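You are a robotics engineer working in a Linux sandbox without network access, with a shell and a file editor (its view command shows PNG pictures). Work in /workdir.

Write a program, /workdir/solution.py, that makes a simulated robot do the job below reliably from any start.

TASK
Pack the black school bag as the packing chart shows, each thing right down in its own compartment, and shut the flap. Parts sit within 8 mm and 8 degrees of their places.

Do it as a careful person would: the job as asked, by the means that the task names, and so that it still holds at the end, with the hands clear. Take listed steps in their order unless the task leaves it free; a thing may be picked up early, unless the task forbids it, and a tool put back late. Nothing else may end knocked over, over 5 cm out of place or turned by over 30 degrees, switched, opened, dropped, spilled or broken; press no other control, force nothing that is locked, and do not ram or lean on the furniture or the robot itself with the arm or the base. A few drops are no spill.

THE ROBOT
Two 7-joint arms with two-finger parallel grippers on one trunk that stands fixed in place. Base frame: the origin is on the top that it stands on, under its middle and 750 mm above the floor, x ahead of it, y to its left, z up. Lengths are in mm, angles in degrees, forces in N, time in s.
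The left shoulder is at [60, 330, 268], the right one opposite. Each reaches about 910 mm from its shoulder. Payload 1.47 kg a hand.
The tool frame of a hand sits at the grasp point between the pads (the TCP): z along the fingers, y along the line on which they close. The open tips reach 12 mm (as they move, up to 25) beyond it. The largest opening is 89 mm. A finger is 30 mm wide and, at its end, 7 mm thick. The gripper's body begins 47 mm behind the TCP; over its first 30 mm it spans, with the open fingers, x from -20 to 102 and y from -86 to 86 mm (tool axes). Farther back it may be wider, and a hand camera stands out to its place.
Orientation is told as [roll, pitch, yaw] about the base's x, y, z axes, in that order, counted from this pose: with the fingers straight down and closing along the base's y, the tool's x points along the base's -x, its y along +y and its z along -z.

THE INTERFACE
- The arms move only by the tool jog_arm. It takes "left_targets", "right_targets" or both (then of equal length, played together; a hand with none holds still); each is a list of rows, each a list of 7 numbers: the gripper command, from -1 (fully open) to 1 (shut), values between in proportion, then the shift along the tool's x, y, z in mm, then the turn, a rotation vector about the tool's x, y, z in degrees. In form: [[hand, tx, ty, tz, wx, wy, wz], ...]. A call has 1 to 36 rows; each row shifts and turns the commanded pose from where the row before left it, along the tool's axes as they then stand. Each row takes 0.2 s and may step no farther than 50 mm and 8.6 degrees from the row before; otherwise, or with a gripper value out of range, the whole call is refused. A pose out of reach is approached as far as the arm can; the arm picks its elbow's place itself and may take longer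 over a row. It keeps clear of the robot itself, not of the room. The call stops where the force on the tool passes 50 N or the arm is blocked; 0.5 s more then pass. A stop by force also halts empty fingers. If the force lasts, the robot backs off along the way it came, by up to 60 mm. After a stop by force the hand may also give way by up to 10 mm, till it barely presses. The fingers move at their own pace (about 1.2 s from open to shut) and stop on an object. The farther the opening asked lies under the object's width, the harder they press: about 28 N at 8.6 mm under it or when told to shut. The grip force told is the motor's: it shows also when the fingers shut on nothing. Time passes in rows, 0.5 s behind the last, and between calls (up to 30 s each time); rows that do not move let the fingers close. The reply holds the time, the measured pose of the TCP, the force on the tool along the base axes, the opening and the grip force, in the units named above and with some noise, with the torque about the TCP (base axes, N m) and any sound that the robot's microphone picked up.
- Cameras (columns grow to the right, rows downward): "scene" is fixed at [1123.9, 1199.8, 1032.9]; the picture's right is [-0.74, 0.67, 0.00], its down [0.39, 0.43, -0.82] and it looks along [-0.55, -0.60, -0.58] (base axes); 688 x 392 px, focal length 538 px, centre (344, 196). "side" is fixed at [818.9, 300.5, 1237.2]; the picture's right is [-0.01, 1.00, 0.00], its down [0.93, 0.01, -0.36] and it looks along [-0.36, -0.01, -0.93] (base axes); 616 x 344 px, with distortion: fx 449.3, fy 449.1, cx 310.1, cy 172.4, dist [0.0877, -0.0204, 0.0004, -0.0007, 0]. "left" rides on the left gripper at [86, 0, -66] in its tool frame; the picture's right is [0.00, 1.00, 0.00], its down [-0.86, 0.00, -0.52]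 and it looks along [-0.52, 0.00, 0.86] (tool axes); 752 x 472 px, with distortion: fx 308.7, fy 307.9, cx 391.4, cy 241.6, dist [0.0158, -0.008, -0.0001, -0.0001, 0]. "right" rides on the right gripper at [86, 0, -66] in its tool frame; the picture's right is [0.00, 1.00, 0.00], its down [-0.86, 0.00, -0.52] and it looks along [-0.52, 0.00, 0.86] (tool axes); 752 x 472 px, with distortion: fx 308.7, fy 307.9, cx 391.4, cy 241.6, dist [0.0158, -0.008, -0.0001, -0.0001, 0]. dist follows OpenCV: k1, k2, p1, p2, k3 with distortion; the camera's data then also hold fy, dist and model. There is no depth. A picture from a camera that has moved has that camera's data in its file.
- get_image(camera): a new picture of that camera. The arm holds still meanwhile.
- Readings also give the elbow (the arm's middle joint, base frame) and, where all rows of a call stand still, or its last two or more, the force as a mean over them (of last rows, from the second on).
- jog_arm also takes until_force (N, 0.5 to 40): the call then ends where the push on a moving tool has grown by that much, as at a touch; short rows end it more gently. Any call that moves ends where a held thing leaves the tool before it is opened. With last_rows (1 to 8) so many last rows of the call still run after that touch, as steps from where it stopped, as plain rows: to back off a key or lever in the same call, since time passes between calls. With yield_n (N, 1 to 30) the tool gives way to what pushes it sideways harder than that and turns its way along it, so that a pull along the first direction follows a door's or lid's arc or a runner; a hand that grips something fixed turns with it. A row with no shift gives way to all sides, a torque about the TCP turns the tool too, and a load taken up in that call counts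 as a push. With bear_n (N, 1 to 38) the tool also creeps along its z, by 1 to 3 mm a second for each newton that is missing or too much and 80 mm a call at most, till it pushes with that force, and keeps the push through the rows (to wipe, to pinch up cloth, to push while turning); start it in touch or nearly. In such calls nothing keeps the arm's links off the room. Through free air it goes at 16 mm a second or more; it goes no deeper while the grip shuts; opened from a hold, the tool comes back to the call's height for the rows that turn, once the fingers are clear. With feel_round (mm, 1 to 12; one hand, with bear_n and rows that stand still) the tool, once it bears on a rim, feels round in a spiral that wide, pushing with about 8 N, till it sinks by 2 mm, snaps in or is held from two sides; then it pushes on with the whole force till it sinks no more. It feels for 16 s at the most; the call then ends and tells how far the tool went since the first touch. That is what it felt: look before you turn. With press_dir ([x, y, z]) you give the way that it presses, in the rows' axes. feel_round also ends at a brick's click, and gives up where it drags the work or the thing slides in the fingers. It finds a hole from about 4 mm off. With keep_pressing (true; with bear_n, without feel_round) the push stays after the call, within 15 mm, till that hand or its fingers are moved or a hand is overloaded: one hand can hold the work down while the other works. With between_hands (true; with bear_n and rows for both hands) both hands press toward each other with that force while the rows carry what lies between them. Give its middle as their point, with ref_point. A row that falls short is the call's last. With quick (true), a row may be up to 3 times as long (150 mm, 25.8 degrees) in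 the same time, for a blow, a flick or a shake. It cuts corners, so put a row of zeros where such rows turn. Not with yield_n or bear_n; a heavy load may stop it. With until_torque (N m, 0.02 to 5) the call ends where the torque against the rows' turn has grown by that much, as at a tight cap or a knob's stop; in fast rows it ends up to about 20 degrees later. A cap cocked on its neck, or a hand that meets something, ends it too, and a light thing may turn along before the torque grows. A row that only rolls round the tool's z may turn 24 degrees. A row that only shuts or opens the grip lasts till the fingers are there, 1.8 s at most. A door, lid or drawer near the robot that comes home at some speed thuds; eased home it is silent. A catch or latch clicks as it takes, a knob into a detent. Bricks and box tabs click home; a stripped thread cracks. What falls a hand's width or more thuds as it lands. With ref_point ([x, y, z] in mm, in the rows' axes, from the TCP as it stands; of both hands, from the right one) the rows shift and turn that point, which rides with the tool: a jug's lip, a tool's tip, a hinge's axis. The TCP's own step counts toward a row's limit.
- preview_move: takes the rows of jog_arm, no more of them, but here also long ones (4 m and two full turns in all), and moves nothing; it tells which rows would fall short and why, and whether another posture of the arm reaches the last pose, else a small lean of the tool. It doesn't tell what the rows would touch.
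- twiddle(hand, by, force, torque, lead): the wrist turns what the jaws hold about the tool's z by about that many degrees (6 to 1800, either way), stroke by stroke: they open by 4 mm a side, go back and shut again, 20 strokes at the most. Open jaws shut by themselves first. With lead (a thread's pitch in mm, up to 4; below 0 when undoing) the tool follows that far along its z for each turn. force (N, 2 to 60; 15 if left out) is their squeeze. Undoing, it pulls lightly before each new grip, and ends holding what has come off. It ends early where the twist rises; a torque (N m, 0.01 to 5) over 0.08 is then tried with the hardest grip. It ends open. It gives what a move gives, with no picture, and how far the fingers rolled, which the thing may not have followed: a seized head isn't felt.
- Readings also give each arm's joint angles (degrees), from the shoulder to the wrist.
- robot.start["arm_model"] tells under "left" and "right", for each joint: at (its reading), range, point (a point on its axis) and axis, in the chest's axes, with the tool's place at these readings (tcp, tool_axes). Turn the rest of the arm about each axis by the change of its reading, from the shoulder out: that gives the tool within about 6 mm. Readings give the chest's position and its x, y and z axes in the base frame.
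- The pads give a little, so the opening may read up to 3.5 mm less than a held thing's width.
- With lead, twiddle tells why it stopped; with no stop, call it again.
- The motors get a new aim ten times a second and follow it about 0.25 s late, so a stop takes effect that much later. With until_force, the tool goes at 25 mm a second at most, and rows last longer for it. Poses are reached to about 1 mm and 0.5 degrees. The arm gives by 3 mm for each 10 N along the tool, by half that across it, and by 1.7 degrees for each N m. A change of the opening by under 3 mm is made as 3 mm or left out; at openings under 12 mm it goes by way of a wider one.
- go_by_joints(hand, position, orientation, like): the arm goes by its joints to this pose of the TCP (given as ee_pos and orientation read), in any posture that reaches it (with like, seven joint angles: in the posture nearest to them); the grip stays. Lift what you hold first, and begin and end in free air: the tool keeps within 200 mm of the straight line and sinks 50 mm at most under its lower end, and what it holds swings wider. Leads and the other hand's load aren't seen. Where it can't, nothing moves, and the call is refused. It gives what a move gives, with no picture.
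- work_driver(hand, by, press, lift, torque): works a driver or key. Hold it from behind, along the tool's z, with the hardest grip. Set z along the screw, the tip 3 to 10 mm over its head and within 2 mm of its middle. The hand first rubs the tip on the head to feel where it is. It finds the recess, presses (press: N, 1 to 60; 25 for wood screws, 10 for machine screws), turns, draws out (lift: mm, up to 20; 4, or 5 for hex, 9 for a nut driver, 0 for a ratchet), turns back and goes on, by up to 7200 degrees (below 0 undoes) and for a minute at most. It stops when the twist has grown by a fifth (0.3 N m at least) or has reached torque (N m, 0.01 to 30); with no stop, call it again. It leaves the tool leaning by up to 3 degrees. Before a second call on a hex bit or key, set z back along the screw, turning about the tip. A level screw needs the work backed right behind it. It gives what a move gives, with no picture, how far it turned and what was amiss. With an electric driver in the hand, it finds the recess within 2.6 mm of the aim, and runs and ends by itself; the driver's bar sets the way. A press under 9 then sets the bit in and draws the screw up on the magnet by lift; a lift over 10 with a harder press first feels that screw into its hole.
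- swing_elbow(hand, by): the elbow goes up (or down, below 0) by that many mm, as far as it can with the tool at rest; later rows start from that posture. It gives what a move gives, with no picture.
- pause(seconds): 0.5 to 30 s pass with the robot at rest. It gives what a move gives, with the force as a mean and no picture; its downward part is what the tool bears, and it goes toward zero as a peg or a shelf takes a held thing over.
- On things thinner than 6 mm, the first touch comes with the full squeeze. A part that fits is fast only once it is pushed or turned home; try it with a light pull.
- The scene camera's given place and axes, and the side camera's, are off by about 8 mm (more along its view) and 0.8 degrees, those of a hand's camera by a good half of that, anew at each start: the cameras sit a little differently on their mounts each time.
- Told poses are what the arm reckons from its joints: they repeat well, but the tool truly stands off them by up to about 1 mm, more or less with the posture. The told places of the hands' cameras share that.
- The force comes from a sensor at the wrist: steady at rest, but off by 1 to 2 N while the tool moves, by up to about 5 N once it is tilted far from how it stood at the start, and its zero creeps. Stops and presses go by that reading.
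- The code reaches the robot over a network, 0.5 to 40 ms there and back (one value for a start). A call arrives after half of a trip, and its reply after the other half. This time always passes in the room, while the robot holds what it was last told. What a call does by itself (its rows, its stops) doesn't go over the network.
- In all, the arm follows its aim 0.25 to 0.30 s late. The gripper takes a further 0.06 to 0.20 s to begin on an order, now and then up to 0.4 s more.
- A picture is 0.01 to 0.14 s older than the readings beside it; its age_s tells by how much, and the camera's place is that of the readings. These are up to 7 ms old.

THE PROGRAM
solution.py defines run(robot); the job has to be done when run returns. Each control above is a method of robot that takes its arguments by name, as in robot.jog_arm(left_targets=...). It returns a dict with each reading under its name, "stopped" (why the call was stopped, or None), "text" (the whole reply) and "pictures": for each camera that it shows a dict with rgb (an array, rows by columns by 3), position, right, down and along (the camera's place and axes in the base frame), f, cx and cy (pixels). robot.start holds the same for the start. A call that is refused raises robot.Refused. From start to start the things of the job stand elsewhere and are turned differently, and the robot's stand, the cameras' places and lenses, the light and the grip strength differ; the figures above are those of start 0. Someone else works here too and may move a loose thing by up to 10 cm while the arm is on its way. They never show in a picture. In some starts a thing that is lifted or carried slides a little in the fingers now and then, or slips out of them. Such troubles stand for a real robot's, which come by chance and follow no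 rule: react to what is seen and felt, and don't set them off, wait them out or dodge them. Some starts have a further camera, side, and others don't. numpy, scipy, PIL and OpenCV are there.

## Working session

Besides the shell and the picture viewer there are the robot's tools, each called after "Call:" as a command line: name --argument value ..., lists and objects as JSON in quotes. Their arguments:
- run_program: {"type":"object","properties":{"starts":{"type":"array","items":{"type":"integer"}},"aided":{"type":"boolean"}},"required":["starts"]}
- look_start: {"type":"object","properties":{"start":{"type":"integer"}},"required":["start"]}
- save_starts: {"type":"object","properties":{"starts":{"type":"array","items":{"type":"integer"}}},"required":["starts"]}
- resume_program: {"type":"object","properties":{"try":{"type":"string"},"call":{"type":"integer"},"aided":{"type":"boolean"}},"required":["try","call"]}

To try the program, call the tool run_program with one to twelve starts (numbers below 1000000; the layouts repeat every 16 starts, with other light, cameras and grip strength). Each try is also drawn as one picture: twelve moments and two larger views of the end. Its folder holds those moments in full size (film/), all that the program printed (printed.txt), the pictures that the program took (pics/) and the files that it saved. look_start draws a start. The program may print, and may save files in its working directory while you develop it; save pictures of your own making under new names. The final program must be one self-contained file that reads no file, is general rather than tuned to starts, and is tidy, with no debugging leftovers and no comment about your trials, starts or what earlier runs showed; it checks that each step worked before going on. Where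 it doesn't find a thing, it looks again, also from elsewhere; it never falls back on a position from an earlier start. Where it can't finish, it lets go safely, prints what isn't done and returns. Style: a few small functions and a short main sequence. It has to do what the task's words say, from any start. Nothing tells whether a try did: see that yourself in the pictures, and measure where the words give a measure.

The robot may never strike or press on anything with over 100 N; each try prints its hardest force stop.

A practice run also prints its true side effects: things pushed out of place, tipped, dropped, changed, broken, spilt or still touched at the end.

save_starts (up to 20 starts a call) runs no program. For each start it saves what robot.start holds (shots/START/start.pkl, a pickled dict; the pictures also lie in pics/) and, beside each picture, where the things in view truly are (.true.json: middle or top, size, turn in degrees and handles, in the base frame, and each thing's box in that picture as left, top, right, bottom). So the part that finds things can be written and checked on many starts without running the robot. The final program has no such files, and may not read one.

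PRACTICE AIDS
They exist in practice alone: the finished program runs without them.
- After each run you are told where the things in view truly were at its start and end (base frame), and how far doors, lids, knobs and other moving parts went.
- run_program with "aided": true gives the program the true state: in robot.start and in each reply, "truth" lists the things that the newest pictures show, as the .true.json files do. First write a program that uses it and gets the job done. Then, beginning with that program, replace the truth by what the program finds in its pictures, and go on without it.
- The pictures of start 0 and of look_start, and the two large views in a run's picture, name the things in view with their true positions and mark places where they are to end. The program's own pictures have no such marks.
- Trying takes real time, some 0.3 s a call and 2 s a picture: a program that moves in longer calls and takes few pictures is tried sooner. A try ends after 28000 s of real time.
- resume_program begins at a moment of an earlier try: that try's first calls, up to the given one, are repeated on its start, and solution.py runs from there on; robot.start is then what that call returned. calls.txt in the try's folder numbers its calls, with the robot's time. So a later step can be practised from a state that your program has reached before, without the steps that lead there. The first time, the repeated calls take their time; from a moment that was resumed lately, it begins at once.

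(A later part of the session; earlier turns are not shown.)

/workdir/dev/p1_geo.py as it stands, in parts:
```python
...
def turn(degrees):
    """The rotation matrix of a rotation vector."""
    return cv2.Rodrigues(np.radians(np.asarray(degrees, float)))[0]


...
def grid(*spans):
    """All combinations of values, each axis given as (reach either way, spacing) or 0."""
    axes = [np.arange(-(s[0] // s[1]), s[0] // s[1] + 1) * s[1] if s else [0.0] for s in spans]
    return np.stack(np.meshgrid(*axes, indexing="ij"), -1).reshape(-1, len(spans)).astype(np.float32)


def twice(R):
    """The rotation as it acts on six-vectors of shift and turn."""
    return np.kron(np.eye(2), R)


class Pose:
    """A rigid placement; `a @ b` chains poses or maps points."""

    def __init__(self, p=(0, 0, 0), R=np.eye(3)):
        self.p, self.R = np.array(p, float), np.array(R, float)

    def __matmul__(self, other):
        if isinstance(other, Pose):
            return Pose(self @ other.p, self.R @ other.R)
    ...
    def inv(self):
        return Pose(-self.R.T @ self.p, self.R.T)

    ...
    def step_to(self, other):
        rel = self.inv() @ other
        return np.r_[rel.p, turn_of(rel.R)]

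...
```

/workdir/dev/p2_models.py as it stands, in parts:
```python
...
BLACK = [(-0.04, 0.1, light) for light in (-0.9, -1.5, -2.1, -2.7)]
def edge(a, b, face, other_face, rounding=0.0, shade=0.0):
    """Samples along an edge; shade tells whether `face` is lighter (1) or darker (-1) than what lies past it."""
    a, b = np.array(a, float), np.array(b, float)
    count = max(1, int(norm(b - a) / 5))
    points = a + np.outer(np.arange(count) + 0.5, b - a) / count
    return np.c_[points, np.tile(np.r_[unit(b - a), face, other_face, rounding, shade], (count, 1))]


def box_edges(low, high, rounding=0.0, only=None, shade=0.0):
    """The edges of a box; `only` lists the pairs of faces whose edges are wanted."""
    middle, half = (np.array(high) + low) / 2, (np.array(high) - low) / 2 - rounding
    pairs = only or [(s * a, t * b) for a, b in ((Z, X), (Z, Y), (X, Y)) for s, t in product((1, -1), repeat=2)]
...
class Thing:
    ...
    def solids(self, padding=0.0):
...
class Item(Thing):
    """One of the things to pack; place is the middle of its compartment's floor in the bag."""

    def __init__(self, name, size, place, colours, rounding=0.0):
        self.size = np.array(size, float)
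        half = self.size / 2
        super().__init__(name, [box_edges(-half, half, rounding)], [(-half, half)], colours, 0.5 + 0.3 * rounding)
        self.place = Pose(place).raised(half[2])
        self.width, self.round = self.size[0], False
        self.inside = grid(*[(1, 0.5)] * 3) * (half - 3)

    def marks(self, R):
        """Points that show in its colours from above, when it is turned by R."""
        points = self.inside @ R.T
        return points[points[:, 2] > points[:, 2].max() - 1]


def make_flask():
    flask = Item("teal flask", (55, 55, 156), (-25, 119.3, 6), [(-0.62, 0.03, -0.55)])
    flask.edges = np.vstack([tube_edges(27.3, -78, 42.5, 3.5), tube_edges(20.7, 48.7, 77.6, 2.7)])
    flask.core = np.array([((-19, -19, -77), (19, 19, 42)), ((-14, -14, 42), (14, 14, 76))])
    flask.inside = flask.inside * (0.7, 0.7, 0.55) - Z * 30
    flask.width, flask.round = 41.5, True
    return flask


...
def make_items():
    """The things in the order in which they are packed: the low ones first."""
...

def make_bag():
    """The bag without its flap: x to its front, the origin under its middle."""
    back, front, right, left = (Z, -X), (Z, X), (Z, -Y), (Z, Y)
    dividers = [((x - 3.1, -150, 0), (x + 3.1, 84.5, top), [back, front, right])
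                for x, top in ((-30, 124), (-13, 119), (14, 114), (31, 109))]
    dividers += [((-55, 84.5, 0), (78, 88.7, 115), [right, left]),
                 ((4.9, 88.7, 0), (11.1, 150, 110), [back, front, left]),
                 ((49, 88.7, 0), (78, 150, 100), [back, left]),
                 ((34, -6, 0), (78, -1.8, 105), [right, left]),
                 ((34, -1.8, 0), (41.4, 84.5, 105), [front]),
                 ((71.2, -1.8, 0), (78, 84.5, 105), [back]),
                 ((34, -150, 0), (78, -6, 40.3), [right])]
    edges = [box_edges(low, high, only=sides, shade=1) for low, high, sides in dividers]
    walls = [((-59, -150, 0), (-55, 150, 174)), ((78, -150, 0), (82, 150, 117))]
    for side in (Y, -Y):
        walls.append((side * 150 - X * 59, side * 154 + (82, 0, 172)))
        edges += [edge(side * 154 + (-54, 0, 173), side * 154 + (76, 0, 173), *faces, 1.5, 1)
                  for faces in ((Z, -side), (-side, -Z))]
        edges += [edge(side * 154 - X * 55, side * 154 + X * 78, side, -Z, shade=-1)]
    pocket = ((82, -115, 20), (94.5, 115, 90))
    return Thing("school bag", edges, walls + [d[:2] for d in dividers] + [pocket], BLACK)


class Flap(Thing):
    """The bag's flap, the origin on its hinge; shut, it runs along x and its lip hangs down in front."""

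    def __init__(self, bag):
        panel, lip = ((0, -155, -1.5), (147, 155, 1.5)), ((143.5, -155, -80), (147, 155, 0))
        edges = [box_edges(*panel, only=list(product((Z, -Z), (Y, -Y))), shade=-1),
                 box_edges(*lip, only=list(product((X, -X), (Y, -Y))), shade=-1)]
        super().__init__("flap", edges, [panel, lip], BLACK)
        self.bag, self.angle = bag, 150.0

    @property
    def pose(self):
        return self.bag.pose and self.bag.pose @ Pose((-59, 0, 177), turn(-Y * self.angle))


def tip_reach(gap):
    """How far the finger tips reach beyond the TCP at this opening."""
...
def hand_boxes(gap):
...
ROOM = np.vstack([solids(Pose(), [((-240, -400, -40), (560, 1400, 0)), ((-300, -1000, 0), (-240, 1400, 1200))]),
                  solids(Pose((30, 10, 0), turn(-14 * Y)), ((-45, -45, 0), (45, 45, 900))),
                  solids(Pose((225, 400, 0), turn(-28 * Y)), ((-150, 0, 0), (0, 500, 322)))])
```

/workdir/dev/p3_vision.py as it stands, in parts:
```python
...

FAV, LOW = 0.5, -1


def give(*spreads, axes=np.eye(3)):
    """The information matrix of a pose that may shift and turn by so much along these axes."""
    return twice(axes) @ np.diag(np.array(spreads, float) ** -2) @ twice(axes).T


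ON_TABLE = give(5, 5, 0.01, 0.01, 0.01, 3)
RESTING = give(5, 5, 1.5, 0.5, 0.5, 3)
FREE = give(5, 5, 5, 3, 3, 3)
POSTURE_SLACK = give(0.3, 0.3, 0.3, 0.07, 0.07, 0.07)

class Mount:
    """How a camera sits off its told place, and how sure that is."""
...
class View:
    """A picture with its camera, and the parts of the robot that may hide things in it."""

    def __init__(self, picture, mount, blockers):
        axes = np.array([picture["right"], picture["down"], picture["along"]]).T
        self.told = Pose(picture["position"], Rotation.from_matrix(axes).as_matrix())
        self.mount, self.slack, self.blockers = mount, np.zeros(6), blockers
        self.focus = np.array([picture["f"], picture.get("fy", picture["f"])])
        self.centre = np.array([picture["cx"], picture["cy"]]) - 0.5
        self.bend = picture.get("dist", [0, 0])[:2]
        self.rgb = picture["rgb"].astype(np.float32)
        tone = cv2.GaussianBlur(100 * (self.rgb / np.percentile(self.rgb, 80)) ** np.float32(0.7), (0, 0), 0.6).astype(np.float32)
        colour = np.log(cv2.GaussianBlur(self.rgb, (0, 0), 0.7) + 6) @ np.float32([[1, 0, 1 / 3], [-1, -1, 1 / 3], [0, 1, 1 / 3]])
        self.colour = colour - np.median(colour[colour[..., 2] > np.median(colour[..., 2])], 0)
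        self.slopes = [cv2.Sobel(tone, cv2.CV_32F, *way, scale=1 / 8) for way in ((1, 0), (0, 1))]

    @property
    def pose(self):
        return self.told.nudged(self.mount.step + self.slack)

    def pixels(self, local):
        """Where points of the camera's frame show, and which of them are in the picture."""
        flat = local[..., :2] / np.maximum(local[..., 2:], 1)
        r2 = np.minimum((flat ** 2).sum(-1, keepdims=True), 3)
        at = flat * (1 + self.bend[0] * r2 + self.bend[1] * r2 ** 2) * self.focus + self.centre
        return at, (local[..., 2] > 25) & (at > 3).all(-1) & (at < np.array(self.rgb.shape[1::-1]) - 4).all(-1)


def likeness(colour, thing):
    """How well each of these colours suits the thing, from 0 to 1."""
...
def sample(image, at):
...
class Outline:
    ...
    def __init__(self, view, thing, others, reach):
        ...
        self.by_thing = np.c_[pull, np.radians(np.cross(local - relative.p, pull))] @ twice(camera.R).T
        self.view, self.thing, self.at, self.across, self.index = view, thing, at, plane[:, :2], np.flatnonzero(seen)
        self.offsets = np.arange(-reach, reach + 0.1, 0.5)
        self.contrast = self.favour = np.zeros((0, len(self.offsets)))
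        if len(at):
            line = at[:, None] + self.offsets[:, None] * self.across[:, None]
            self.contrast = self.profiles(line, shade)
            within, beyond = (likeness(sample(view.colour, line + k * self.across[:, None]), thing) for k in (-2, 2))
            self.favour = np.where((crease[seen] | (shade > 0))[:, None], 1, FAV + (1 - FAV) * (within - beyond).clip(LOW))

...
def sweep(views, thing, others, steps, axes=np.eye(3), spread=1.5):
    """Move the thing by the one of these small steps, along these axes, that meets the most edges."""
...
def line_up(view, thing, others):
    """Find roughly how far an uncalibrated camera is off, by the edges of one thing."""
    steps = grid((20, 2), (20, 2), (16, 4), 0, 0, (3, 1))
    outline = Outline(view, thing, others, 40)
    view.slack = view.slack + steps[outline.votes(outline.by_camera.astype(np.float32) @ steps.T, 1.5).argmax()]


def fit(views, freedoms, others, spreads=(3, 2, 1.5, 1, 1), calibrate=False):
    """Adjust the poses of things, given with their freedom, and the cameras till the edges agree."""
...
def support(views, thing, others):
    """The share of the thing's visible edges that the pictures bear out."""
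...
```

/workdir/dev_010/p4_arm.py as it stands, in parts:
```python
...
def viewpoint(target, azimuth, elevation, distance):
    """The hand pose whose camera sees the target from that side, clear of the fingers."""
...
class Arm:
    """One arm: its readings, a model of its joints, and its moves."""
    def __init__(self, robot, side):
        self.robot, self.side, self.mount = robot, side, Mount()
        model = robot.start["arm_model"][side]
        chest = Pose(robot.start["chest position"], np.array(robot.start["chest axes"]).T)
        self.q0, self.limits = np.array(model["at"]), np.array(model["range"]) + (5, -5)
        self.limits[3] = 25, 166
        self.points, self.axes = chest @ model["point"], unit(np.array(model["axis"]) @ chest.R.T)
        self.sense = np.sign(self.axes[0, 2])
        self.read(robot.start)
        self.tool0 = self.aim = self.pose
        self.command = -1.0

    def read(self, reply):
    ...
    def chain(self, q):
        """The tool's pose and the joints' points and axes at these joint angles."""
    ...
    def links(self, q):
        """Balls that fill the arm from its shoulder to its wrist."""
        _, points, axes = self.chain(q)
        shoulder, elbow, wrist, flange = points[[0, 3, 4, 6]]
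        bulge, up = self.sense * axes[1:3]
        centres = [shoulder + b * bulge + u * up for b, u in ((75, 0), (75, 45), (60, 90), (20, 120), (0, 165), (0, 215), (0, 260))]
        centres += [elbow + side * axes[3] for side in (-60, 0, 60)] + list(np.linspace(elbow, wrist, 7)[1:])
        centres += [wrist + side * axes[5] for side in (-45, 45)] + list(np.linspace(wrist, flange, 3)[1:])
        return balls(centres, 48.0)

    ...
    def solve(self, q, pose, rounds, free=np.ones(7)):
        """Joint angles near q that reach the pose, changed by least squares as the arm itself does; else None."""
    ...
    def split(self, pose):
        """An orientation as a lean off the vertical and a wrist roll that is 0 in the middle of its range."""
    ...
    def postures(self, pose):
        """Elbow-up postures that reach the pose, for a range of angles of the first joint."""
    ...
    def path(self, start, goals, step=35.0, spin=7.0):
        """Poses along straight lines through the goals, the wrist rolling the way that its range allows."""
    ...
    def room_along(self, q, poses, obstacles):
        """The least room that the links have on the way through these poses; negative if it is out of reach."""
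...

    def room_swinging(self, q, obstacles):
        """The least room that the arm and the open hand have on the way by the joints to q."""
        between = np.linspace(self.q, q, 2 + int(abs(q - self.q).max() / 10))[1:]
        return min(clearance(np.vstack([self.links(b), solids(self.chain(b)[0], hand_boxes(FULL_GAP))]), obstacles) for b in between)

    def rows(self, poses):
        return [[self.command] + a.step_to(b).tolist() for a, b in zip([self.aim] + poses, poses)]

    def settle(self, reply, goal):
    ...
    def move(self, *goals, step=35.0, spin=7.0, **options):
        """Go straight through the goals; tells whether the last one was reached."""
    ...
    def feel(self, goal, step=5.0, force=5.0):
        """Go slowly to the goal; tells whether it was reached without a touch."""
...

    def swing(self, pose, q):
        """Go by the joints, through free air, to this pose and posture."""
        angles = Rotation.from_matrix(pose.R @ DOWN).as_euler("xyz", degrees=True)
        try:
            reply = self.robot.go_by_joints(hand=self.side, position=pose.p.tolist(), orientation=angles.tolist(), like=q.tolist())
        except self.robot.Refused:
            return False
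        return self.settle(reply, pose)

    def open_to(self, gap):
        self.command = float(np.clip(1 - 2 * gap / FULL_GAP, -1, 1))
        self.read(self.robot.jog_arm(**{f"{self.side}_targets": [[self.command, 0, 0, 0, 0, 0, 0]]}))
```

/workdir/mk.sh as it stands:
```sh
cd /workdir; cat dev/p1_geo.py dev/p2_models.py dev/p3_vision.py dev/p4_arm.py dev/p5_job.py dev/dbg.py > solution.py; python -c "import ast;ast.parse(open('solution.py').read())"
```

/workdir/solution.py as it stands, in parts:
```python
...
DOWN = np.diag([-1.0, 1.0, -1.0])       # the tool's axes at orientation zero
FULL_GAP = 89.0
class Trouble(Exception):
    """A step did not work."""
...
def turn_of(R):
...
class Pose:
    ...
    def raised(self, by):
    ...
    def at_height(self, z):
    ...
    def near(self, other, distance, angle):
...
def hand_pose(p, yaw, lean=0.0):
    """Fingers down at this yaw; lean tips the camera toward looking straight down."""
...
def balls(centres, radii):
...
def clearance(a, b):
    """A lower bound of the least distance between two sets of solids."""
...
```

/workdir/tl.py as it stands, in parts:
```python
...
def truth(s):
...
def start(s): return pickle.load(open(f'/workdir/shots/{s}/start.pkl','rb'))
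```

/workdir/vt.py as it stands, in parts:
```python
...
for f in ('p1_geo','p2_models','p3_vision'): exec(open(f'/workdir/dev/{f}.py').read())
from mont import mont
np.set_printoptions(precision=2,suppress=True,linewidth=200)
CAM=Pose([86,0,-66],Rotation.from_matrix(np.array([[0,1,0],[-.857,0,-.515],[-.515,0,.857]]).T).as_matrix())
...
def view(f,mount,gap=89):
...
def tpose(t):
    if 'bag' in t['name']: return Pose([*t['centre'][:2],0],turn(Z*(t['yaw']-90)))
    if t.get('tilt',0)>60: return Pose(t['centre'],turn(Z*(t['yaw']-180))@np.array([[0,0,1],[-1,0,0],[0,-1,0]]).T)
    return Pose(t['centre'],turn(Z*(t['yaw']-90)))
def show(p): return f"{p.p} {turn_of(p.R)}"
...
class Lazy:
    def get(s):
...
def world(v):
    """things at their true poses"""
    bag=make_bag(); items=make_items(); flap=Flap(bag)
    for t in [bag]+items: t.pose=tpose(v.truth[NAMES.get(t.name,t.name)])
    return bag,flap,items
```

```bash
cd /workdir; python - <<'E'
p=open('dev/p3_vision.py').read()
p=p.replace("FAV, LOW = 0.5, -1\n\n\n","")
p=p.replace("FAV + (1 - FAV) * (within - beyond).clip(LOW))","(1 + within - beyond) / 2)")
p=p.replace("ON_TABLE = give(5, 5, 0.01, 0.01, 0.01, 3)\nRESTING = give(5, 5, 1.5, 0.5, 0.5, 3)\nFREE = give(5, 5, 5, 3, 3, 3)\n",
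 "ON_DESK = give(20, 20, 0.01, 0.01, 0.01, 5)\nRESTING = give(5, 5, 2, 0.5, 0.5, 3)\n")
p=p.replace("steps = grid((20, 2), (20, 2), (16, 4), 0, 0, (3, 1))","steps = grid((30, 2.5), (30, 2.5), (16, 4), 0, 0, (3, 1))")
p+='''

def follow(views, thing, others, steps, freedom, axes=np.eye(3)):
    """Fit the thing where it is thought to be, or one of these steps away if that is clearly better; gives the support."""
    expected, results = thing.pose, []
    for handicap in (0, 0.1):
        thing.pose = expected
        if handicap:
            sweep(views, thing, others, steps, axes)
        fit(views, {thing: freedom}, others)
        results.append((support(views, thing, others) - handicap, thing.pose))
    thing.pose = max(results, key=lambda result: result[0])[1]
    return support(views, thing, others)


def coverage(views, maps, points):
    """How well the pictures show a thing's colours at each set of points."""
    shown = [view.pixels(view.pose.inv() @ points) for view in views]
    return np.mean([np.where(seen, sample(likely, at), 0.3).mean(1) for likely, (at, seen) in zip(maps, shown)], 0)


def guesses(views, maps, thing, rest):
    """The few best places on the desk, by colour, for the thing when it rests that way."""
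    spots = grid((160, 5), (560, 5), 0) + (390, 200, rest.p[2])
    widened = [cv2.dilate(likely, np.ones((9, 9))) for likely in maps]
    spots = spots[coverage(views, widened, spots[:, None] + Z * thing.marks(rest.R)[:, 2].mean()) > 0.5]
    if not len(spots):
        return
    turns = [turn(Z * yaw) @ rest.R for yaw in range(-88, 90, 4)]
    scores = np.array([coverage(views, maps, spots[:, None] + thing.marks(R)) for R in turns])
    for _ in range(3):
        way, spot = np.unravel_index(scores.argmax(), scores.shape)
        yield scores[way, spot], Pose(spots[spot], turns[way])
        scores[:, norm(spots - spots[spot], axis=1) < 25] = 0


def recognise(views, thing, others):
    """Search the pictures for the thing by its colours and edges; tells whether it was found."""
    known, maps = thing.pose, [likeness(view.colour, thing).astype(np.float32) for view in views]
    ranked = sorted((guess for rest in thing.rests for guess in guesses(views, maps, thing, rest)), key=lambda guess: -guess[0])
    best, merit = None, 0.3
    for handicap, pose in [(1.0, known)] * bool(known) + [(0.9, pose) for score, pose in ranked[:6] if score > 0.4]:
        thing.pose = pose
        sweep(views, thing, others, grid((24, 3), (24, 3), 0, 0, 0, (9, 1.5)), spread=2.5)
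        sweep(views, thing, others, grid((6, 1.5), (6, 1.5), 0, 0, 0, (3, 1)))
        fit(views, {thing: thing.freedom}, others)
        colours = coverage(views, maps, thing.pose.p + thing.marks(thing.pose.R)[None])[0]
        score = handicap * support(views, thing, others) * colours ** 0.5
        if DEBUG: print('    cand', show(pose), '->', show(thing.pose), round(colours, 2), round(score, 2))
        if score > merit:
            best, merit = thing.pose, score
    thing.pose, thing.merit = best or known, merit
    return best is not None
'''
p=p.replace('''def give(*spreads, axes=np.eye(3)):
    """The information matrix of a pose that may shift and turn by so much along these axes."""
    return twice(axes) @ np.diag(np.array(spreads, float) ** -2) @ twice(axes).T


ON_DESK = give(20, 20, 0.01, 0.01, 0.01, 5)
RESTING = give(5, 5, 2, 0.5, 0.5, 3)
''','')
open('dev/p3_vision.py','w').write(p)

p=open('dev/p1_geo.py').read()
p=p.replace('''class Pose:''','''def give(*spreads, axes=np.eye(3)):
    """The information matrix of a pose that may shift and turn by so much along these axes."""
    return twice(axes) @ np.diag(np.array(spreads, float) ** -2) @ twice(axes).T


class Pose:''')
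open('dev/p1_geo.py','w').write(p)

p=open('dev/p2_models.py').read()
p=p.replace('''    """One of the things to pack; place is the middle of its compartment's floor in the bag."""
''','''    """One of the things to pack; place is the middle of its compartment's floor in the bag."""
    freedom = give(5, 5, 2, 0.5, 0.5, 3)
''')
p=p.replace('''        self.inside = grid(''','''        ways = np.eye(3), np.array([-Z, -X, Y]).T, np.array([X, -Z, Y]).T
        self.rests = [Pose(Z * (5 + abs(R[2]) @ half), R) for R in ways]
        self.inside = grid(''')
p=p.replace('''    flask.width, flask.round''','''    flask.rests[2] = Pose(R=turn(Z * 180)) @ flask.rests[1]
    flask.width, flask.round''')
a=p.index('def make_bag'); b=p.index('class Flap')
p=p[:a]+'''class Bag(Thing):
    """The bag without its flap: x to its front, the origin under its middle. It stands, or lies back on its open flap."""
    freedom = give(20, 20, 0.01, 0.01, 0.01, 5)
    rests = Pose(), Pose(Z * 59.4, turn(-Y * 64))

    def __init__(self):
        back, front, right, left = (Z, -X), (Z, X), (Z, -Y), (Z, Y)
        dividers = [((x - 3.1, -150, 0), (x + 3.1, 84.5, top), [back, front, right])
                    for x, top in ((-30, 124), (-13, 119), (14, 114), (31, 109))]
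        dividers += [((-55, 84.5, 0), (78, 88.7, 115), [right, left]),
                     ((4.9, 88.7, 0), (11.1, 150, 110), [back, front, left]),
                     ((49, 88.7, 0), (78, 150, 100), [back, left]),
                     ((34, -6, 0), (78, -1.8, 105), [right, left]),
                     ((34, -1.8, 0), (41.4, 84.5, 105), [front]),
                     ((71.2, -1.8, 0), (78, 84.5, 105), [back]),
                     ((34, -150, 0), (78, -6, 40.3), [right])]
        edges = [box_edges(low, high, only=sides, shade=1) for low, high, sides in dividers]
        walls = [((-59, -150, 0), (-55, 150, 174)), ((78, -150, 0), (82, 150, 117))]
        for side in (Y, -Y):
            walls.append((side * 150 - X * 59, side * 154 + (82, 0, 172)))
            edges += [edge(side * 154 + (-54, 0, 173), side * 154 + (76, 0, 173), *faces, 1.5, 1)
                      for faces in ((Z, -side), (-side, -Z))]
            edges += [edge(side * 154 - X * 55, side * 154 + X * 78, side, -Z, shade=-1)]
        pocket = ((82, -115, 20), (94.5, 115, 90))
        super().__init__("school bag", edges, walls + [d[:2] for d in dividers] + [pocket], BLACK)

    def marks(self, R):
        """Points that show black, those of the open flap among them, when it is turned by R."""
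        section = [(76, 10), (76, 110), (76, 165), (10, 165), (-55, 165), (-55, 10), (-120, 213), (-180, 250), (-150, 312)]
        return np.array([(x, y, z) for x, z in section for y in (-148, -138, 0, 138, 148)]) @ R.T


'''+p[b:]
open('dev/p2_models.py','w').write(p)
p=open('vt.py').read()
p=p.replace("make_bag()","Bag()").replace("from mont import mont","from mont import mont\nDEBUG=False")
p=p.replace("""    if 'bag' in t['name']: return Pose([*t['centre'][:2],0],turn(Z*(t['yaw']-90)))
    if t.get('tilt',0)>60: return Pose(t['centre'],turn(Z*(t['yaw']-180))@np.array([[0,0,1],[-1,0,0],[0,-1,0]]).T)""",
"""    if 'bag' in t['name']: return Pose(t['centre'],turn(Z*(t['yaw']-90))@turn(-Y*t['tilt'])) @ Pose(-Z*87)
    if 60<t.get('tilt',0)<120: return Pose(t['centre'],turn(Z*(t['yaw']-180))@np.array([-Z,-X,Y]).T)""")
open('vt.py','w').write(p)
E
cat > ev2.py <<'E'
exec(open('/workdir/ev.py').read())
import tl
for s in list(range(32))+[34,50,66,82]:
    v=view(f'shots/{s}/pics/000_left.png',Mount()); bag=Bag(); flap=Flap(bag); t0=time.time()
    ok=recognise([v],bag,[bag,flap]); T=tpose(tl.truth(s)['school bag'])
    print(s,ok,round(bag.merit,2),ok and T.step_to(bag.pose).round(1),round(time.time()-t0,1))
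E
python ev2.py
```

```text
0 True 0.56 [ 1.9  1.6 -0.  -0.   0.   0.1] 2.9
1 True 0.54 [-7.3 -2.1  0.  -0.   0.  -0.4] 2.9
2 False 0.3 False 3.3
3 True 0.6 [ 5.   6.1 -0.  -0.   0.  -0.4] 3.5
4 True 0.61 [ 1.6 -3.9  0.  -0.   0.  -0.1] 2.9
5 True 0.33 [ -2.9 -44.1  -0.    0.   -0.   -0.1] 1.5
6 True 0.45 [-5.9 -2.   0.   0.  -0.   0. ] 2.1
7 True 0.52 [ 5.7 -3.6 -0.  -0.   0.  -0.1] 1.9
8 True 0.59 [ 7.7 -0.1  0.  -0.   0.  -0.5] 3.2
9 False 0.3 False 0.1
10 True 0.57 [-0.   8.4  0.  -0.   0.   0.3] 2.8
11 True 0.55 [ 3.7  2.5  0.  -0.   0.   0.4] 2.5
12 True 0.46 [-1.9  0.2  0.   0.  -0.   0.5] 2.8
13 True 0.37 [  0.9 -24.   -0.    0.    0.   -0.3] 0.6
14 True 0.51 [-0.7  2.8  0.  -0.   0.   0.6] 2.8
15 True 0.43 [ -1.4 -18.3   0.   -0.   -0.    0.2] 3.8
16 True 0.39 [-45.5   0.2   0.    0.   -0.    1. ] 2.9
17 True 0.36 [-47.2  -4.9   0.    0.    0.   -0. ] 2.6
18 True 0.44 [-0.1 -2.6  1.3  0.1 -0.   0. ] 4.4
19 True 0.57 [-2.2 -2.5  0.  -0.   0.  -0.2] 4.4
20 True 0.61 [ 3.7  3.7 -0.   0.   0.  -0.1] 2.8
21 True 0.55 [ 2.7  2.8 -0.  -0.   0.  -0.6] 2.8
22 True 0.59 [ 6.4 -0.8 -0.  -0.   0.   0.3] 3.2
23 True 0.52 [10.1 -0.5 -0.   0.   0.  -0.3] 1.9
24 True 0.55 [ 2.8  1.7  0.  -0.   0.  -0.1] 3.9
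25 True 0.57 [ 8.   0.8  0.  -0.   0.   1.3] 2.8
26 False 0.3 False 1.2
27 True 0.56 [ 1.3 -2.6  0.  -0.   0.   0.2] 3.6
28 True 0.31 [-42.8  -0.3   0.    0.    0.    0.5] 2.9
29 True 0.58 [ 1.4 -0.3  0.  -0.   0.  -0.5] 3.7
30 True 0.46 [ 1.2 -1.3 -0.  -0.   0.   0.5] 2.5
31 True 0.53 [ 8.9 -1.2 -0.   0.   0.   0.2] 2.2
34 True 0.39 [-0.8 -3.1  2.8  0.1  0.   0. ] 3.2
50 True 0.46 [-1.  -4.6  3.3  0.4 -0.   0.2] 3.5
66 True 0.43 [-1.2 -1.1  3.7  0.2 -0.   0.1] 3.7
82 False 0.3 False 2.5
```

```bash
cd /workdir; python - <<'E'
p=open('dev/p4_arm.py').read()
p=p.replace('''        centres = [shoulder + b * bulge + u * up for b, u in ((75, 0), (75, 45), (60, 90), (20, 120), (0, 165), (0, 215), (0, 260))]
''','''        upper = ((0, 60, 74), (0, 110, 76), (0, 150, 66), (75, 0, 48), (75, 45, 48), (60, 90, 48), (0, 215, 52), (0, 260, 48))
        centres = [shoulder + b * bulge + u * up for b, u, _ in upper]
''')
p=p.replace("return balls(centres, 48.0)","return balls(centres, [ball[2] for ball in upper] + [48] * (len(centres) - len(upper)))")
a=p.index('    def room_swinging'); b=p.index('    def rows(')
p=p[:a]+'''    def room_swinging(self, start, end, obstacles):
        """The least room that the arm and the open hand have between two postures; a tight start is allowed for."""
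        between = np.linspace(start, end, 2 + int(abs(end - start).max() / 8))
        rooms = [clearance(np.vstack([self.links(q), solids(self.chain(q)[0], hand_boxes(FULL_GAP))]), obstacles) for q in between]
        return min(rooms[-1], min(rooms) + max(0, 6 - rooms[0]))

'''+p[b:]
a=p.index('    def swing('); b=p.index('    def open_to(')
p=p[:a]+'''    def swing(self, pose, q, split=True):
        """Go by the joints, through free air, to this pose and posture; in two halves if it is refused whole."""
        angles = Rotation.from_matrix(pose.R @ DOWN).as_euler("xyz", degrees=True)
        try:
            reply = self.robot.go_by_joints(hand=self.side, position=pose.p.tolist(), orientation=angles.tolist(), like=q.tolist())
        except self.robot.Refused:
            half = (self.q + q) / 2
            return split and self.swing(self.chain(half)[0], half, False) and self.swing(pose, q, False)
        return self.settle(reply, pose)

    def rise(self, height):
        self.move(self.aim.at_height(max(height, self.aim.p[2])))

'''+p[b:]
p=p.replace('''        self.command = -1.0
''','''        self.command, self.post = -1.0, None
''')
open('dev/p4_arm.py','w').write(p)
E
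cat > dev/p5_job.py <<'E'

# ---------------------------------------------------------------- finding ways and things

class Scene:
    """The arms and what is known of the things on the desk."""

    def __init__(self, robot):
        self.robot = robot
        self.left, self.right = Arm(robot, "left"), Arm(robot, "right")
        self.bag, self.items = Bag(), make_items()
        self.flap = Flap(self.bag)
        self.things = [self.bag, self.flap] + self.items

    def other(self, arm):
        return self.right if arm is self.left else self.left

    def nearer(self, point):
        return self.left if point[1] > (self.bag.pose.p[1] if self.bag.pose else 0) else self.right

    def place(self, item):
        return self.bag.pose @ item.place

    def holds(self, item):
        """Whether the thing was last seen right down in its compartment."""
        if not item.pose:
            return False
        seat = self.place(item).inv() @ item.pose
        return norm(seat.p) < 7 and abs(seat.R[2, 2]) > np.cos(np.radians(6))

    def obstacles(self, arm, *but):
        other = self.other(arm)
        known = [thing.solids() for thing in self.things if thing.pose and thing not in but]
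        return np.vstack([ROOM, other.links(other.q), other.hand(), *known] + [UNSEEN] * (not self.bag.pose))

    def picture(self, arm):
        other = self.other(arm)
        blockers = np.vstack([solids(arm.pose, hand_boxes(arm.gap)[:-1], 2.0), other.hand(), other.links(other.q)])
        return View(self.robot.get_image(camera=arm.side)["pictures"][arm.side], arm.mount, blockers)

    def enter(self, arm, routes, gap, *but):
        """Swing to the start of the first route (poses and a tag) that leaves ample room, or else the most; gives the tag."""
        obstacles, everything, options = self.obstacles(arm, *but), self.obstacles(arm), []
        for goals, tag in routes:
            poses = arm.path(goals[0], goals, 50, 12)
            if any(clearance(solids(pose, hand_boxes(gap)), obstacles) < 1 for pose in poses):
                continue
            for q in arm.postures(poses[0]):
                room = arm.room_along(q, poses, obstacles)
                for way in ([q], [arm.lifted(arm.q), arm.lifted(q), q]) if room > 0 else ():
                    legs = [arm.room_swinging(a, b, everything) for a, b in zip([arm.q] + way, way)]
                    options.append((min(room, 35, *legs) - len(way), way, goals[0], tag))
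                    if min(legs) > min(room, 20):
                        break
            if any(option[0] > 20 for option in options):
                break
        for room, way, pose, tag in sorted(options, key=lambda option: -option[0])[:3]:
            if room > 0 and all(arm.swing(arm.chain(q)[0], q) for q in way[:-1]) and arm.swing(pose, way[-1]):
                return tag
        raise Trouble(f"the {arm.side} arm finds no free way")

    def face(self, arm, target, azimuth, elevation, distance):
        """Bring the hand's camera to where it sees the target from about that side."""
        changes = product((0, 50, 110), (0, 12), (0, 15, -15, 35, -35))
        self.enter(arm, [([viewpoint(target, azimuth + a, elevation + e, distance + d)], None) for d, e, a in changes], FULL_GAP)

    def look(self, arm, *where):
        self.face(arm, *where)
        return self.picture(arm)

    def watch(self, arm):
        """Put this hand where it sees the bag's mouth and leaves it free for the other."""
        if not (arm.post and arm.post.near(arm.pose, 2, 2)):
            self.face(arm, self.bag.pose @ (10, 0, 215), self.bag.pose.yaw - 48 * arm.sense, 28, 330)
            arm.post = arm.pose


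def find_bag(scene):
    """Look down on the desk from one place after another till the bag is found."""
    for azimuth, y in product((-80, 80, 0), (200, 400, 0)):
        view = scene.look(scene.nearer((0, y - 1)), np.array([370, y, 100]), azimuth, 88, 440)
        if recognise([view], scene.bag, scene.things):
            return
    raise Trouble("the bag was not found")


def calibrate(scene):
    """Learn from pictures of the bag how the hand cameras sit on their mounts."""
    bag, views = scene.bag, []
    for arm, sides in ((scene.left, ((-90, 82), (0, 70), (90, 75))), (scene.right, ((-90, 70), (-20, 78), (90, 88)))):
        for azimuth, elevation in sides:
            views.append(scene.look(arm, bag.pose @ (20, -30 * arm.sense, 120), bag.pose.yaw + azimuth, elevation, 290))
            line_up(views[-1], bag, scene.things)
        scene.watch(arm)
    fit(views, {bag: bag.freedom}, scene.things, calibrate=True)


def look_round(scene, target, distance, turned=0):
    """Two pictures of a spot on the desk, from the front and from the side."""
    arm = scene.nearer(target)
    scene.watch(scene.other(arm))
    arm.open_to(FULL_GAP)
    return [scene.look(arm, target, turned + azimuth, elevation, distance) for azimuth, elevation in ((0, 68), (-90 * arm.sense, 82))]


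def survey(scene):
    """Find the bag and get a first idea of where the things stand beside it."""
    for arm in (scene.left, scene.right):
        arm.rise(420)
    find_bag(scene)
    calibrate(scene)
    for side in (Y, -Y):
        views = look_round(scene, scene.bag.pose.p + 320 * side + (40, 0, 100), 330)
        for item in scene.items:
            item.pose or recognise(views, item, scene.things)


def find(scene, item):
    """Look for the thing where it was last seen, then all over the desk; gives the pictures that show it."""
    spots = [(np.array([380, y, 100]), 340, turned) for turned in (0, 40) for y in (520, -120, 280, 100)]
    if item.pose:
        spots.insert(0, (item.pose.p * (1, 1, 0) + Z * min(165, item.top), 260, 0))
    for spot in spots:
        views = look_round(scene, *spot)
        if recognise(views, item, scene.things):
            return views
    item.pose = None
    raise Trouble(f"the {item.name} was not found")


# ---------------------------------------------------------------- handling the things

CARRY_HEIGHT = 200.0        # of the bottom of a carried thing
ENTRY_HEIGHT = 136.0        # of its bottom, just over the dividers
GRIP_DEPTH = 20.0


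class Hold:
    """A thing between the fingers; grip is the tool's pose in the thing's frame."""

    def __init__(self, scene, arm, item, width):
        self.scene, self.arm, self.item, self.width = scene, arm, item, width
        arm.open_to(0)
        self.grip = item.pose.inv() @ arm.pose
        self.check()

    def check(self):
        arm = self.arm
        if abs(arm.gap + 1 - self.width) > 4 or "left the tool" in str(arm.reply["stopped"]):
            arm.open_to(min(FULL_GAP, self.width + 14))
            arm.rise(400)
            raise Trouble(f"the {self.item.name} is not in the fingers")

    def carry(self, *goals, **options):
        """Take the thing through these poses; tells whether it got there."""
        reached = self.arm.move(*[goal @ self.grip for goal in goals], **options)
        self.check()
        self.item.pose = self.arm.pose @ self.grip.inv()
        return reached

    def regard(self):
        """See anew where the bag stands and how the thing hangs in the fingers."""
        scene, item, axes = self.scene, self.item, self.arm.pose.R
        views = [scene.picture(scene.other(self.arm)), scene.picture(self.arm)]
        sliding, unmoved = give(3, 0.5, 3, 0.3, 2, 0.3, axes=axes), give(1, 1, 0.01, 0.01, 0.01, 0.3)
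        follow(views, item, scene.things, grid((24, 2), 0, (20, 2), 0, (15, 1.5), 0), sliding, axes)
        follow(views, scene.bag, scene.things, grid((30, 2), (30, 2), 0, 0, 0, (6, 1)), unmoved)
        fit(views, {item: sliding, scene.bag: unmoved}, scene.things, spreads=(1, 1))
        self.grip = item.pose.inv() @ self.arm.pose

    def set_down(self, pose):
        """Lower the thing onto this place till it bears, and let go."""
        self.carry(pose.raised(15), step=5, until_force=5)
        self.carry(self.item.pose.raised(-30), step=2, until_force=3)
        self.arm.open_to(min(FULL_GAP, self.width + 18))
        self.arm.move(self.arm.aim @ Pose(-Z * 60), step=20)
        self.arm.rise(330)


def take(scene, arm, item, views, grip, width):
    """Come down on the thing from over it, looking on the way whether it is still there, and grip it."""
    arm.open_to(min(FULL_GAP, width + 20))
    for height in (GRIP_DEPTH + 25, 0):
        views = views + [scene.picture(arm)]
        follow(views[-1:], item, scene.things, grid((4, 1), (4, 1), 0, 0, 0, 0), item.freedom)
        there = support(views[-1:], item, scene.things) > 0.25
        fit(views, {item: item.freedom}, scene.things)
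        goal = (item.pose @ grip).raised(height)
        if not (there and (arm.move(goal) if height else arm.feel(goal))):
            arm.rise(330)
            raise Trouble(f"the {item.name} is not where it was seen")
    return Hold(scene, arm, item, width)


def stand_up(scene, arm, item, views):
    """Take a lying thing by one end and stand it on the other, within the place where it lay."""
    up = np.round(item.pose.R[2]) if not item.round else item.pose.R[2]
    across = np.cross(up, Z)
    width = item.width if item.round else abs(across) @ item.size

    def routes():
        ends = (1,) if item.round else (1, -1)
        for end, lean, shift, yaw in product(ends, (40, 28), (0, 45, -45), (-90, -45, 90, 135, -135, 45, 180, 0)):
            fingers = -np.sin(np.radians(lean)) * end * Z - np.cos(np.radians(lean)) * up
            tips = Pose(end * Z * (item.size[2] / 2 - 26) - up * 3, np.array([np.cross(end * across, fingers), end * across, fingers]).T)
            grip = tips @ Pose(-Z * tip_reach(width))
            R = turn(Z * yaw) @ np.array([up, np.cross(end * Z, up), end * Z])
            standing = Pose(item.pose @ (Z * shift), R).at_height(5 + item.size[2] / 2)
            if clearance(solids(standing, item.boxes), scene.obstacles(arm, item)[1:]) > 25:
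                poses = [pose @ grip for pose in (item.pose.raised(130), item.pose, item.pose.raised(150), standing.raised(60), standing)]
                yield poses + [poses[-1] @ Pose(-Z * 60)], (grip, standing)
    if width > FULL_GAP - 6:
        raise Trouble(f"the {item.name} lies too flat to be gripped")
    grip, standing = scene.enter(arm, routes(), min(FULL_GAP, width + 20), item)
    hold = take(scene, arm, item, views, grip, width)
    hold.carry(item.pose.raised(150), step=20)
    hold.carry(standing.raised(60))
    hold.regard()
    hold.set_down(standing)


def aloft(item, pose):
    return pose.at_height(CARRY_HEIGHT + item.size[2] / 2)


def way_to_bag(scene, item):
    """The poses by which a thing that is lifted comes over its compartment: from the side, to pass the flap."""
    place = scene.place(item)
    beside = (place.inv() @ item.pose).p[1]
    return [aloft(item, pose) for pose in (item.pose, place @ Pose(Y * 0.75 * beside), place)]


def release_height(scene, arm, item, grip):
    """How far over its place the thing has to be let go, for the fingers to stay clear."""
    hand, obstacles = scene.place(item) @ grip, scene.obstacles(arm, item)
    return next((h for h in range(90) if clearance(solids(hand.raised(h), hand_boxes(item.width + 7)), obstacles) > 2.5), 90)


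def pick(scene, arm, item, views):
    """Take the upright thing by its top."""
    def routes():
        for lean, yaw in product((0, 14, -14, 27, -27), (0, 180, 90, -90) if item.round else (-90, 90)):
            grip = hand_pose(Z * (item.size[2] / 2 - GRIP_DEPTH), yaw, lean) @ Pose(-Z * tip_reach(item.width))
            released = scene.place(item).raised(release_height(scene, arm, item, grip) + 1)
            yield [pose @ grip for pose in (item.pose.raised(110), item.pose, *way_to_bag(scene, item), released)], grip
    return take(scene, arm, item, views, scene.enter(arm, routes(), item.width + 7, item), item.width)


def lower(scene, hold, aside):
    """Feel the held thing down into its compartment; tells whether it went in."""
    item = hold.item

    def over(bottom):
        return (scene.place(item) @ Pose(aside)).at_height(bottom + item.size[2] / 2)
    hold.regard()
    hold.carry(over(CARRY_HEIGHT - 10))
    if not hold.carry(over(ENTRY_HEIGHT), step=5, until_force=5):
        return False
    hold.regard()
    last = scene.place(item).raised(release_height(scene, hold.arm, item, hold.grip) or -2)
    for goal, step in ((over(ENTRY_HEIGHT - 8), 3), (over(ENTRY_HEIGHT - 42), 2.5), (last, 5)):
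        if not hold.carry(goal, step=step, until_force=5):
            break
    return item.pose.p[2] < last.p[2] + 12


def insert(scene, hold):
    """Bring the held thing into its compartment and let go, or else put it back."""
    arm, item, origin = hold.arm, hold.item, hold.item.pose
    way = way_to_bag(scene, item)
    hold.carry(origin.raised(60), step=15)
    hold.carry(*way)
    for aside in ((0, 0, 0), (0, 0, 0), (1.5, 0, 0), (-1.5, 0, 0), (0, 2, 0), (0, -2, 0)):
        if lower(scene, hold, aside):
            arm.open_to(item.width + 7)
            arm.move(arm.aim.raised(40), step=10)
            arm.rise(330)
            arm.open_to(FULL_GAP)
            return
        hold.carry(aloft(item, item.pose), step=10)
    hold.carry(*way[::-1])
    hold.set_down(origin)
    raise Trouble(f"the {item.name} does not go into its compartment")


def seated(scene, arm, item):
    """Look whether the thing has gone right down."""
    views = [scene.picture(scene.other(arm)), scene.picture(arm)]
    item.pose = scene.place(item)
    steps, play = grid((4, 1), (6, 1.5), (30, 2), 0, 0, 0), give(2, 2, 3, 1, 1, 1)
    return follow(views, item, scene.things, steps, play, scene.bag.pose.R) > 0.35 and scene.holds(item)


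def pack(scene, item):
    """Find the thing, stand it up if it lies, and put it into its compartment."""
    views = find(scene, item)
    if abs(item.pose.R[2, 2]) < 0.9:
        stand_up(scene, scene.nearer(item.pose.p), item, views)
        views = find(scene, item)
    if scene.holds(item):
        return
    if item.pose.R[2, 2] < 0.9:
        raise Trouble(f"the {item.name} does not stand")
    arm = scene.nearer(item.pose.p)
    scene.watch(scene.other(arm))
    insert(scene, pick(scene, arm, item, views))
    if not seated(scene, arm, item):
        raise Trouble(f"the {item.name} is not seen down in its compartment")


def shut_flap(scene):
    """Take the flap's right edge loosely between the fingers, lead it down and slip out from under it."""
    arm, bag = scene.right, scene.bag

    def routes():
        for radius, (yaw, lean) in product((90, 115), ((90, -45), (-90, 45), (90, -33), (-90, 33), (90, -58), (-90, 58))):
            def hand(angle, out):
                hinge = bag.pose @ Pose((-59, 0, 177), turn(-Y * angle))
                return Pose(hinge @ (radius, -152 - out, 0), (bag.pose @ hand_pose((0, 0, 0), yaw, lean)).R)
            poses = [hand(150, 45).raised(120), hand(150, 45), *[hand(angle, 0) for angle in range(150, 24, -25)], hand(25, 50)]
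            yield poses, poses
    scene.watch(scene.left)
    arm.open_to(FULL_GAP)
    poses = scene.enter(arm, routes(), FULL_GAP, scene.flap)
    arm.move(poses[1])
    arm.move(*poses[2:-1], step=8, until_force=10)
    arm.move(poses[-1], step=10)
    arm.rise(350)
    scene.picture(scene.left)


def attempt(step, *arguments):
    """Try a step a few times; tells whether it worked."""
    for _ in range(3):
        try:
            step(*arguments)
            return True
        except Trouble as trouble:
            print(f"{step.__name__}: {trouble}")
    return False


def run(robot):
    scene = Scene(robot)
    if not attempt(survey, scene):
        return print("Not done: nothing is packed.")
    unpacked = scene.items
    for _ in range(2):
        unpacked = [item for item in unpacked if not attempt(pack, scene, item)]
    if unpacked:
        return print("Not done: the flap is open, and not packed are:", ", ".join(item.name for item in unpacked))
    print("Done." if attempt(shut_flap, scene) else "Not done: the flap is not shut.")
E
python - <<'E'
p=open('/workdir/dev/p2_models.py').read()
p+='''# Where the bag and its flap may be, as long as it has not been seen.
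UNSEEN = solids(Pose(), ((170, -400, 0), (560, 800, 330)))
'''
p=p.replace('''    def marks(self, R):
        """Points that show in its colours''','''    @property
    def top(self):
        return self.pose.p[2] + abs(self.pose.R[2]) @ self.size / 2

    def marks(self, R):
        """Points that show in its colours''')
open('/workdir/dev/p2_models.py','w').write(p)
p=open('/workdir/dev/p4_arm.py').read()
p=p.replace('''    def rows(''','''    def lifted(self, q):
        """A posture like q with the hand held high, as a way round what stands on the desk."""
        pose = self.chain(q)[0]
        high = self.solve(q, pose.at_height(max(480, pose.p[2])), 25)
        return q if high is None else high

    def rows(''')
open('/workdir/dev/p4_arm.py','w').write(p)
E
cat > dev/dbg.py <<'E'


import pickle, time, inspect, builtins
np.set_printoptions(precision=1, suppress=True, linewidth=250)
DEBUG = False
LINES, RECS, SAID = [], [], []
NAMES = {'pencil tin': 'small pencil tin', 'teal flask': 'small teal flask', 'document case': 'frosted document case'}
def LOG(*a): LINES.append(' '.join(str(x) for x in a))
def print(*a):
    LOG('!!', *a); SAID.append(f'[{SPY.n}] ' + ' '.join(str(x) for x in a))
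def show(p): return p and f"{p.p} {turn_of(p.R)}"
class Spy:
    def __init__(s, r): s.r, s.start, s.Refused, s.truth, s.n, s.seen = r, r.start, r.Refused, {t['name']: t for t in r.start.get('truth', [])}, 0, []
    def __getattr__(s, name):
        def f(**kw):
            try: rep = getattr(s.r, name)(**kw)
            except s.Refused as e:
                LOG('  REFUSED', name, str(e)[:200]); raise
            s.n += 1
            s.seen = rep.get('truth', [])
            for t in s.seen:
                o = s.truth.get(t['name']); s.truth[t['name']] = t
                if o and (np.linalg.norm(np.subtract(o['centre'], t['centre'])) > 2 or abs(o.get('yaw', 0) - t.get('yaw', 0)) > 2):
                    LOG('     T', t['name'], '->', t['centre'], t.get('yaw'), t.get('tilt'), t.get('now', ''))
            if name != 'get_image' and 'time' in rep:
                s.time = rep['time']
                sides = [h for h in ('left', 'right') if h + '_targets' in kw or kw.get('hand') == h]
                extra = [str(rep['stopped'])[:90]] if rep.get('stopped') else []
                extra += [l[:120] for l in rep['text'].split('\n') if not l.startswith(('left_', 'right_', 'chest', 'time', 'left j', 'right j', 'stop'))]
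                if 'leant' in rep['text']: SAID.append(f'[{s.n}] ' + str([l for l in extra if 'leant' in l]))
                LOG(f'  [{s.n}] {rep["time"]} {name[:4]}', *[f'{h[0].upper()} {rep[h + "_ee_pos"]} {rep[h + "_orientation"]} F{rep[h + "_contact_force"]} gap {rep[h + "_finger_gap"]} q{[round(a) for a in rep[h + "_joint angles"]]}' for h in sides], extra or '')
            return rep
        return f
def ERR(t):
    x = SPY.truth.get(NAMES.get(t.name, t.name))
    if not (x and t.pose): return ''
    c = t.pose @ (0, 0, 87) if t.name == 'school bag' else t.pose.p
    return f"err {c - x['centre']} yaw {x['yaw']} tilt {x['tilt']}"
def wrapf(owner, name, after):
    g = globals(); old = g[name] if owner is None else getattr(owner, name)
    def f(*a, **k):
        r = old(*a, **k); after(r, *a); return r
    f.__name__ = name
    g.__setitem__(name, f) if owner is None else setattr(owner, name, f)
def _rec(v, scene, arm):
    st = [f.function for f in inspect.stack(0)[1:12] if f.function not in ('f', '<listcomp>')]
    RECS.append(dict(call=SPY.n, side=arm.side, stack=st, blockers=v.blockers, told=(v.told.p, v.told.R), tool=(arm.pose.p, arm.pose.R), gap=arm.gap,
        poses={t.name: (t.pose.p, t.pose.R) for t in scene.things if t.pose}, truth=SPY.seen, mount=arm.mount))
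    v.n = SPY.n
wrapf(Scene, 'picture', _rec)
def sups(V, t, o): return [f'{v.n}:{support([v], t, o):.2f}' for v in V]
wrapf(None, 'recognise', lambda r, V, t, o: LOG('recognise', t.name, r, round(t.merit, 2), show(t.pose), sups(V, t, o) if t.pose else '', ERR(t)))
wrapf(None, 'follow', lambda r, V, t, o, *a: LOG('follow', inspect.stack(0)[2].function, t.name, round(r, 2), show(t.pose), sups(V, t, o), ERR(t)))
wrapf(None, 'calibrate', lambda r, s: LOG('calibrated', show(s.bag.pose), ERR(s.bag), s.left.mount.step, s.right.mount.step))
wrapf(None, 'lower', lambda r, s, h, a: (LOG('lower', h.item.name, r, s.place(h.item).step_to(h.item.pose), ERR(h.item)), r or SAID.append(f'[{SPY.n}] blocked {h.item.name}')))
wrapf(None, 'seated', lambda r, s, a, t: LOG('seated', t.name, r, s.place(t).step_to(t.pose), ERR(t)))
_regard = Hold.regard
def regard(h):
    before = h.item.pose; _regard(h); LOG('regard', h.item.name, 'slide', before.step_to(h.item.pose), ERR(h.item), 'bag', ERR(h.scene.bag))
Hold.regard = regard
_run = run
def run(robot):
    global SPY
    SPY = Spy(robot); LINES.clear(); RECS.clear(); SAID.clear(); t0 = time.process_time()
    try: _run(SPY)
    finally:
        for r in RECS: r['mount'] = (r['mount'].step, r['mount'].information)
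        pickle.dump(RECS, open('recs.pkl', 'wb')); open('log.txt', 'w').write('\n'.join(LINES) + '\n')
        builtins.print(' | '.join(SAID)[-700:], f'cpu {time.process_time() - t0:.0f}')
E
sed -i "s/^        if DEBUG: print.*$//" dev/p3_vision.py; python - <<'E'
p=open('/workdir/dev/p3_vision.py').read()
p=p.replace("colours ** 0.5\n\n","colours ** 0.5\n")
open('/workdir/dev/p3_vision.py','w').write(p)
E
sh mk.sh; wc -l solution.py
```

```text
1122 solution.py
```

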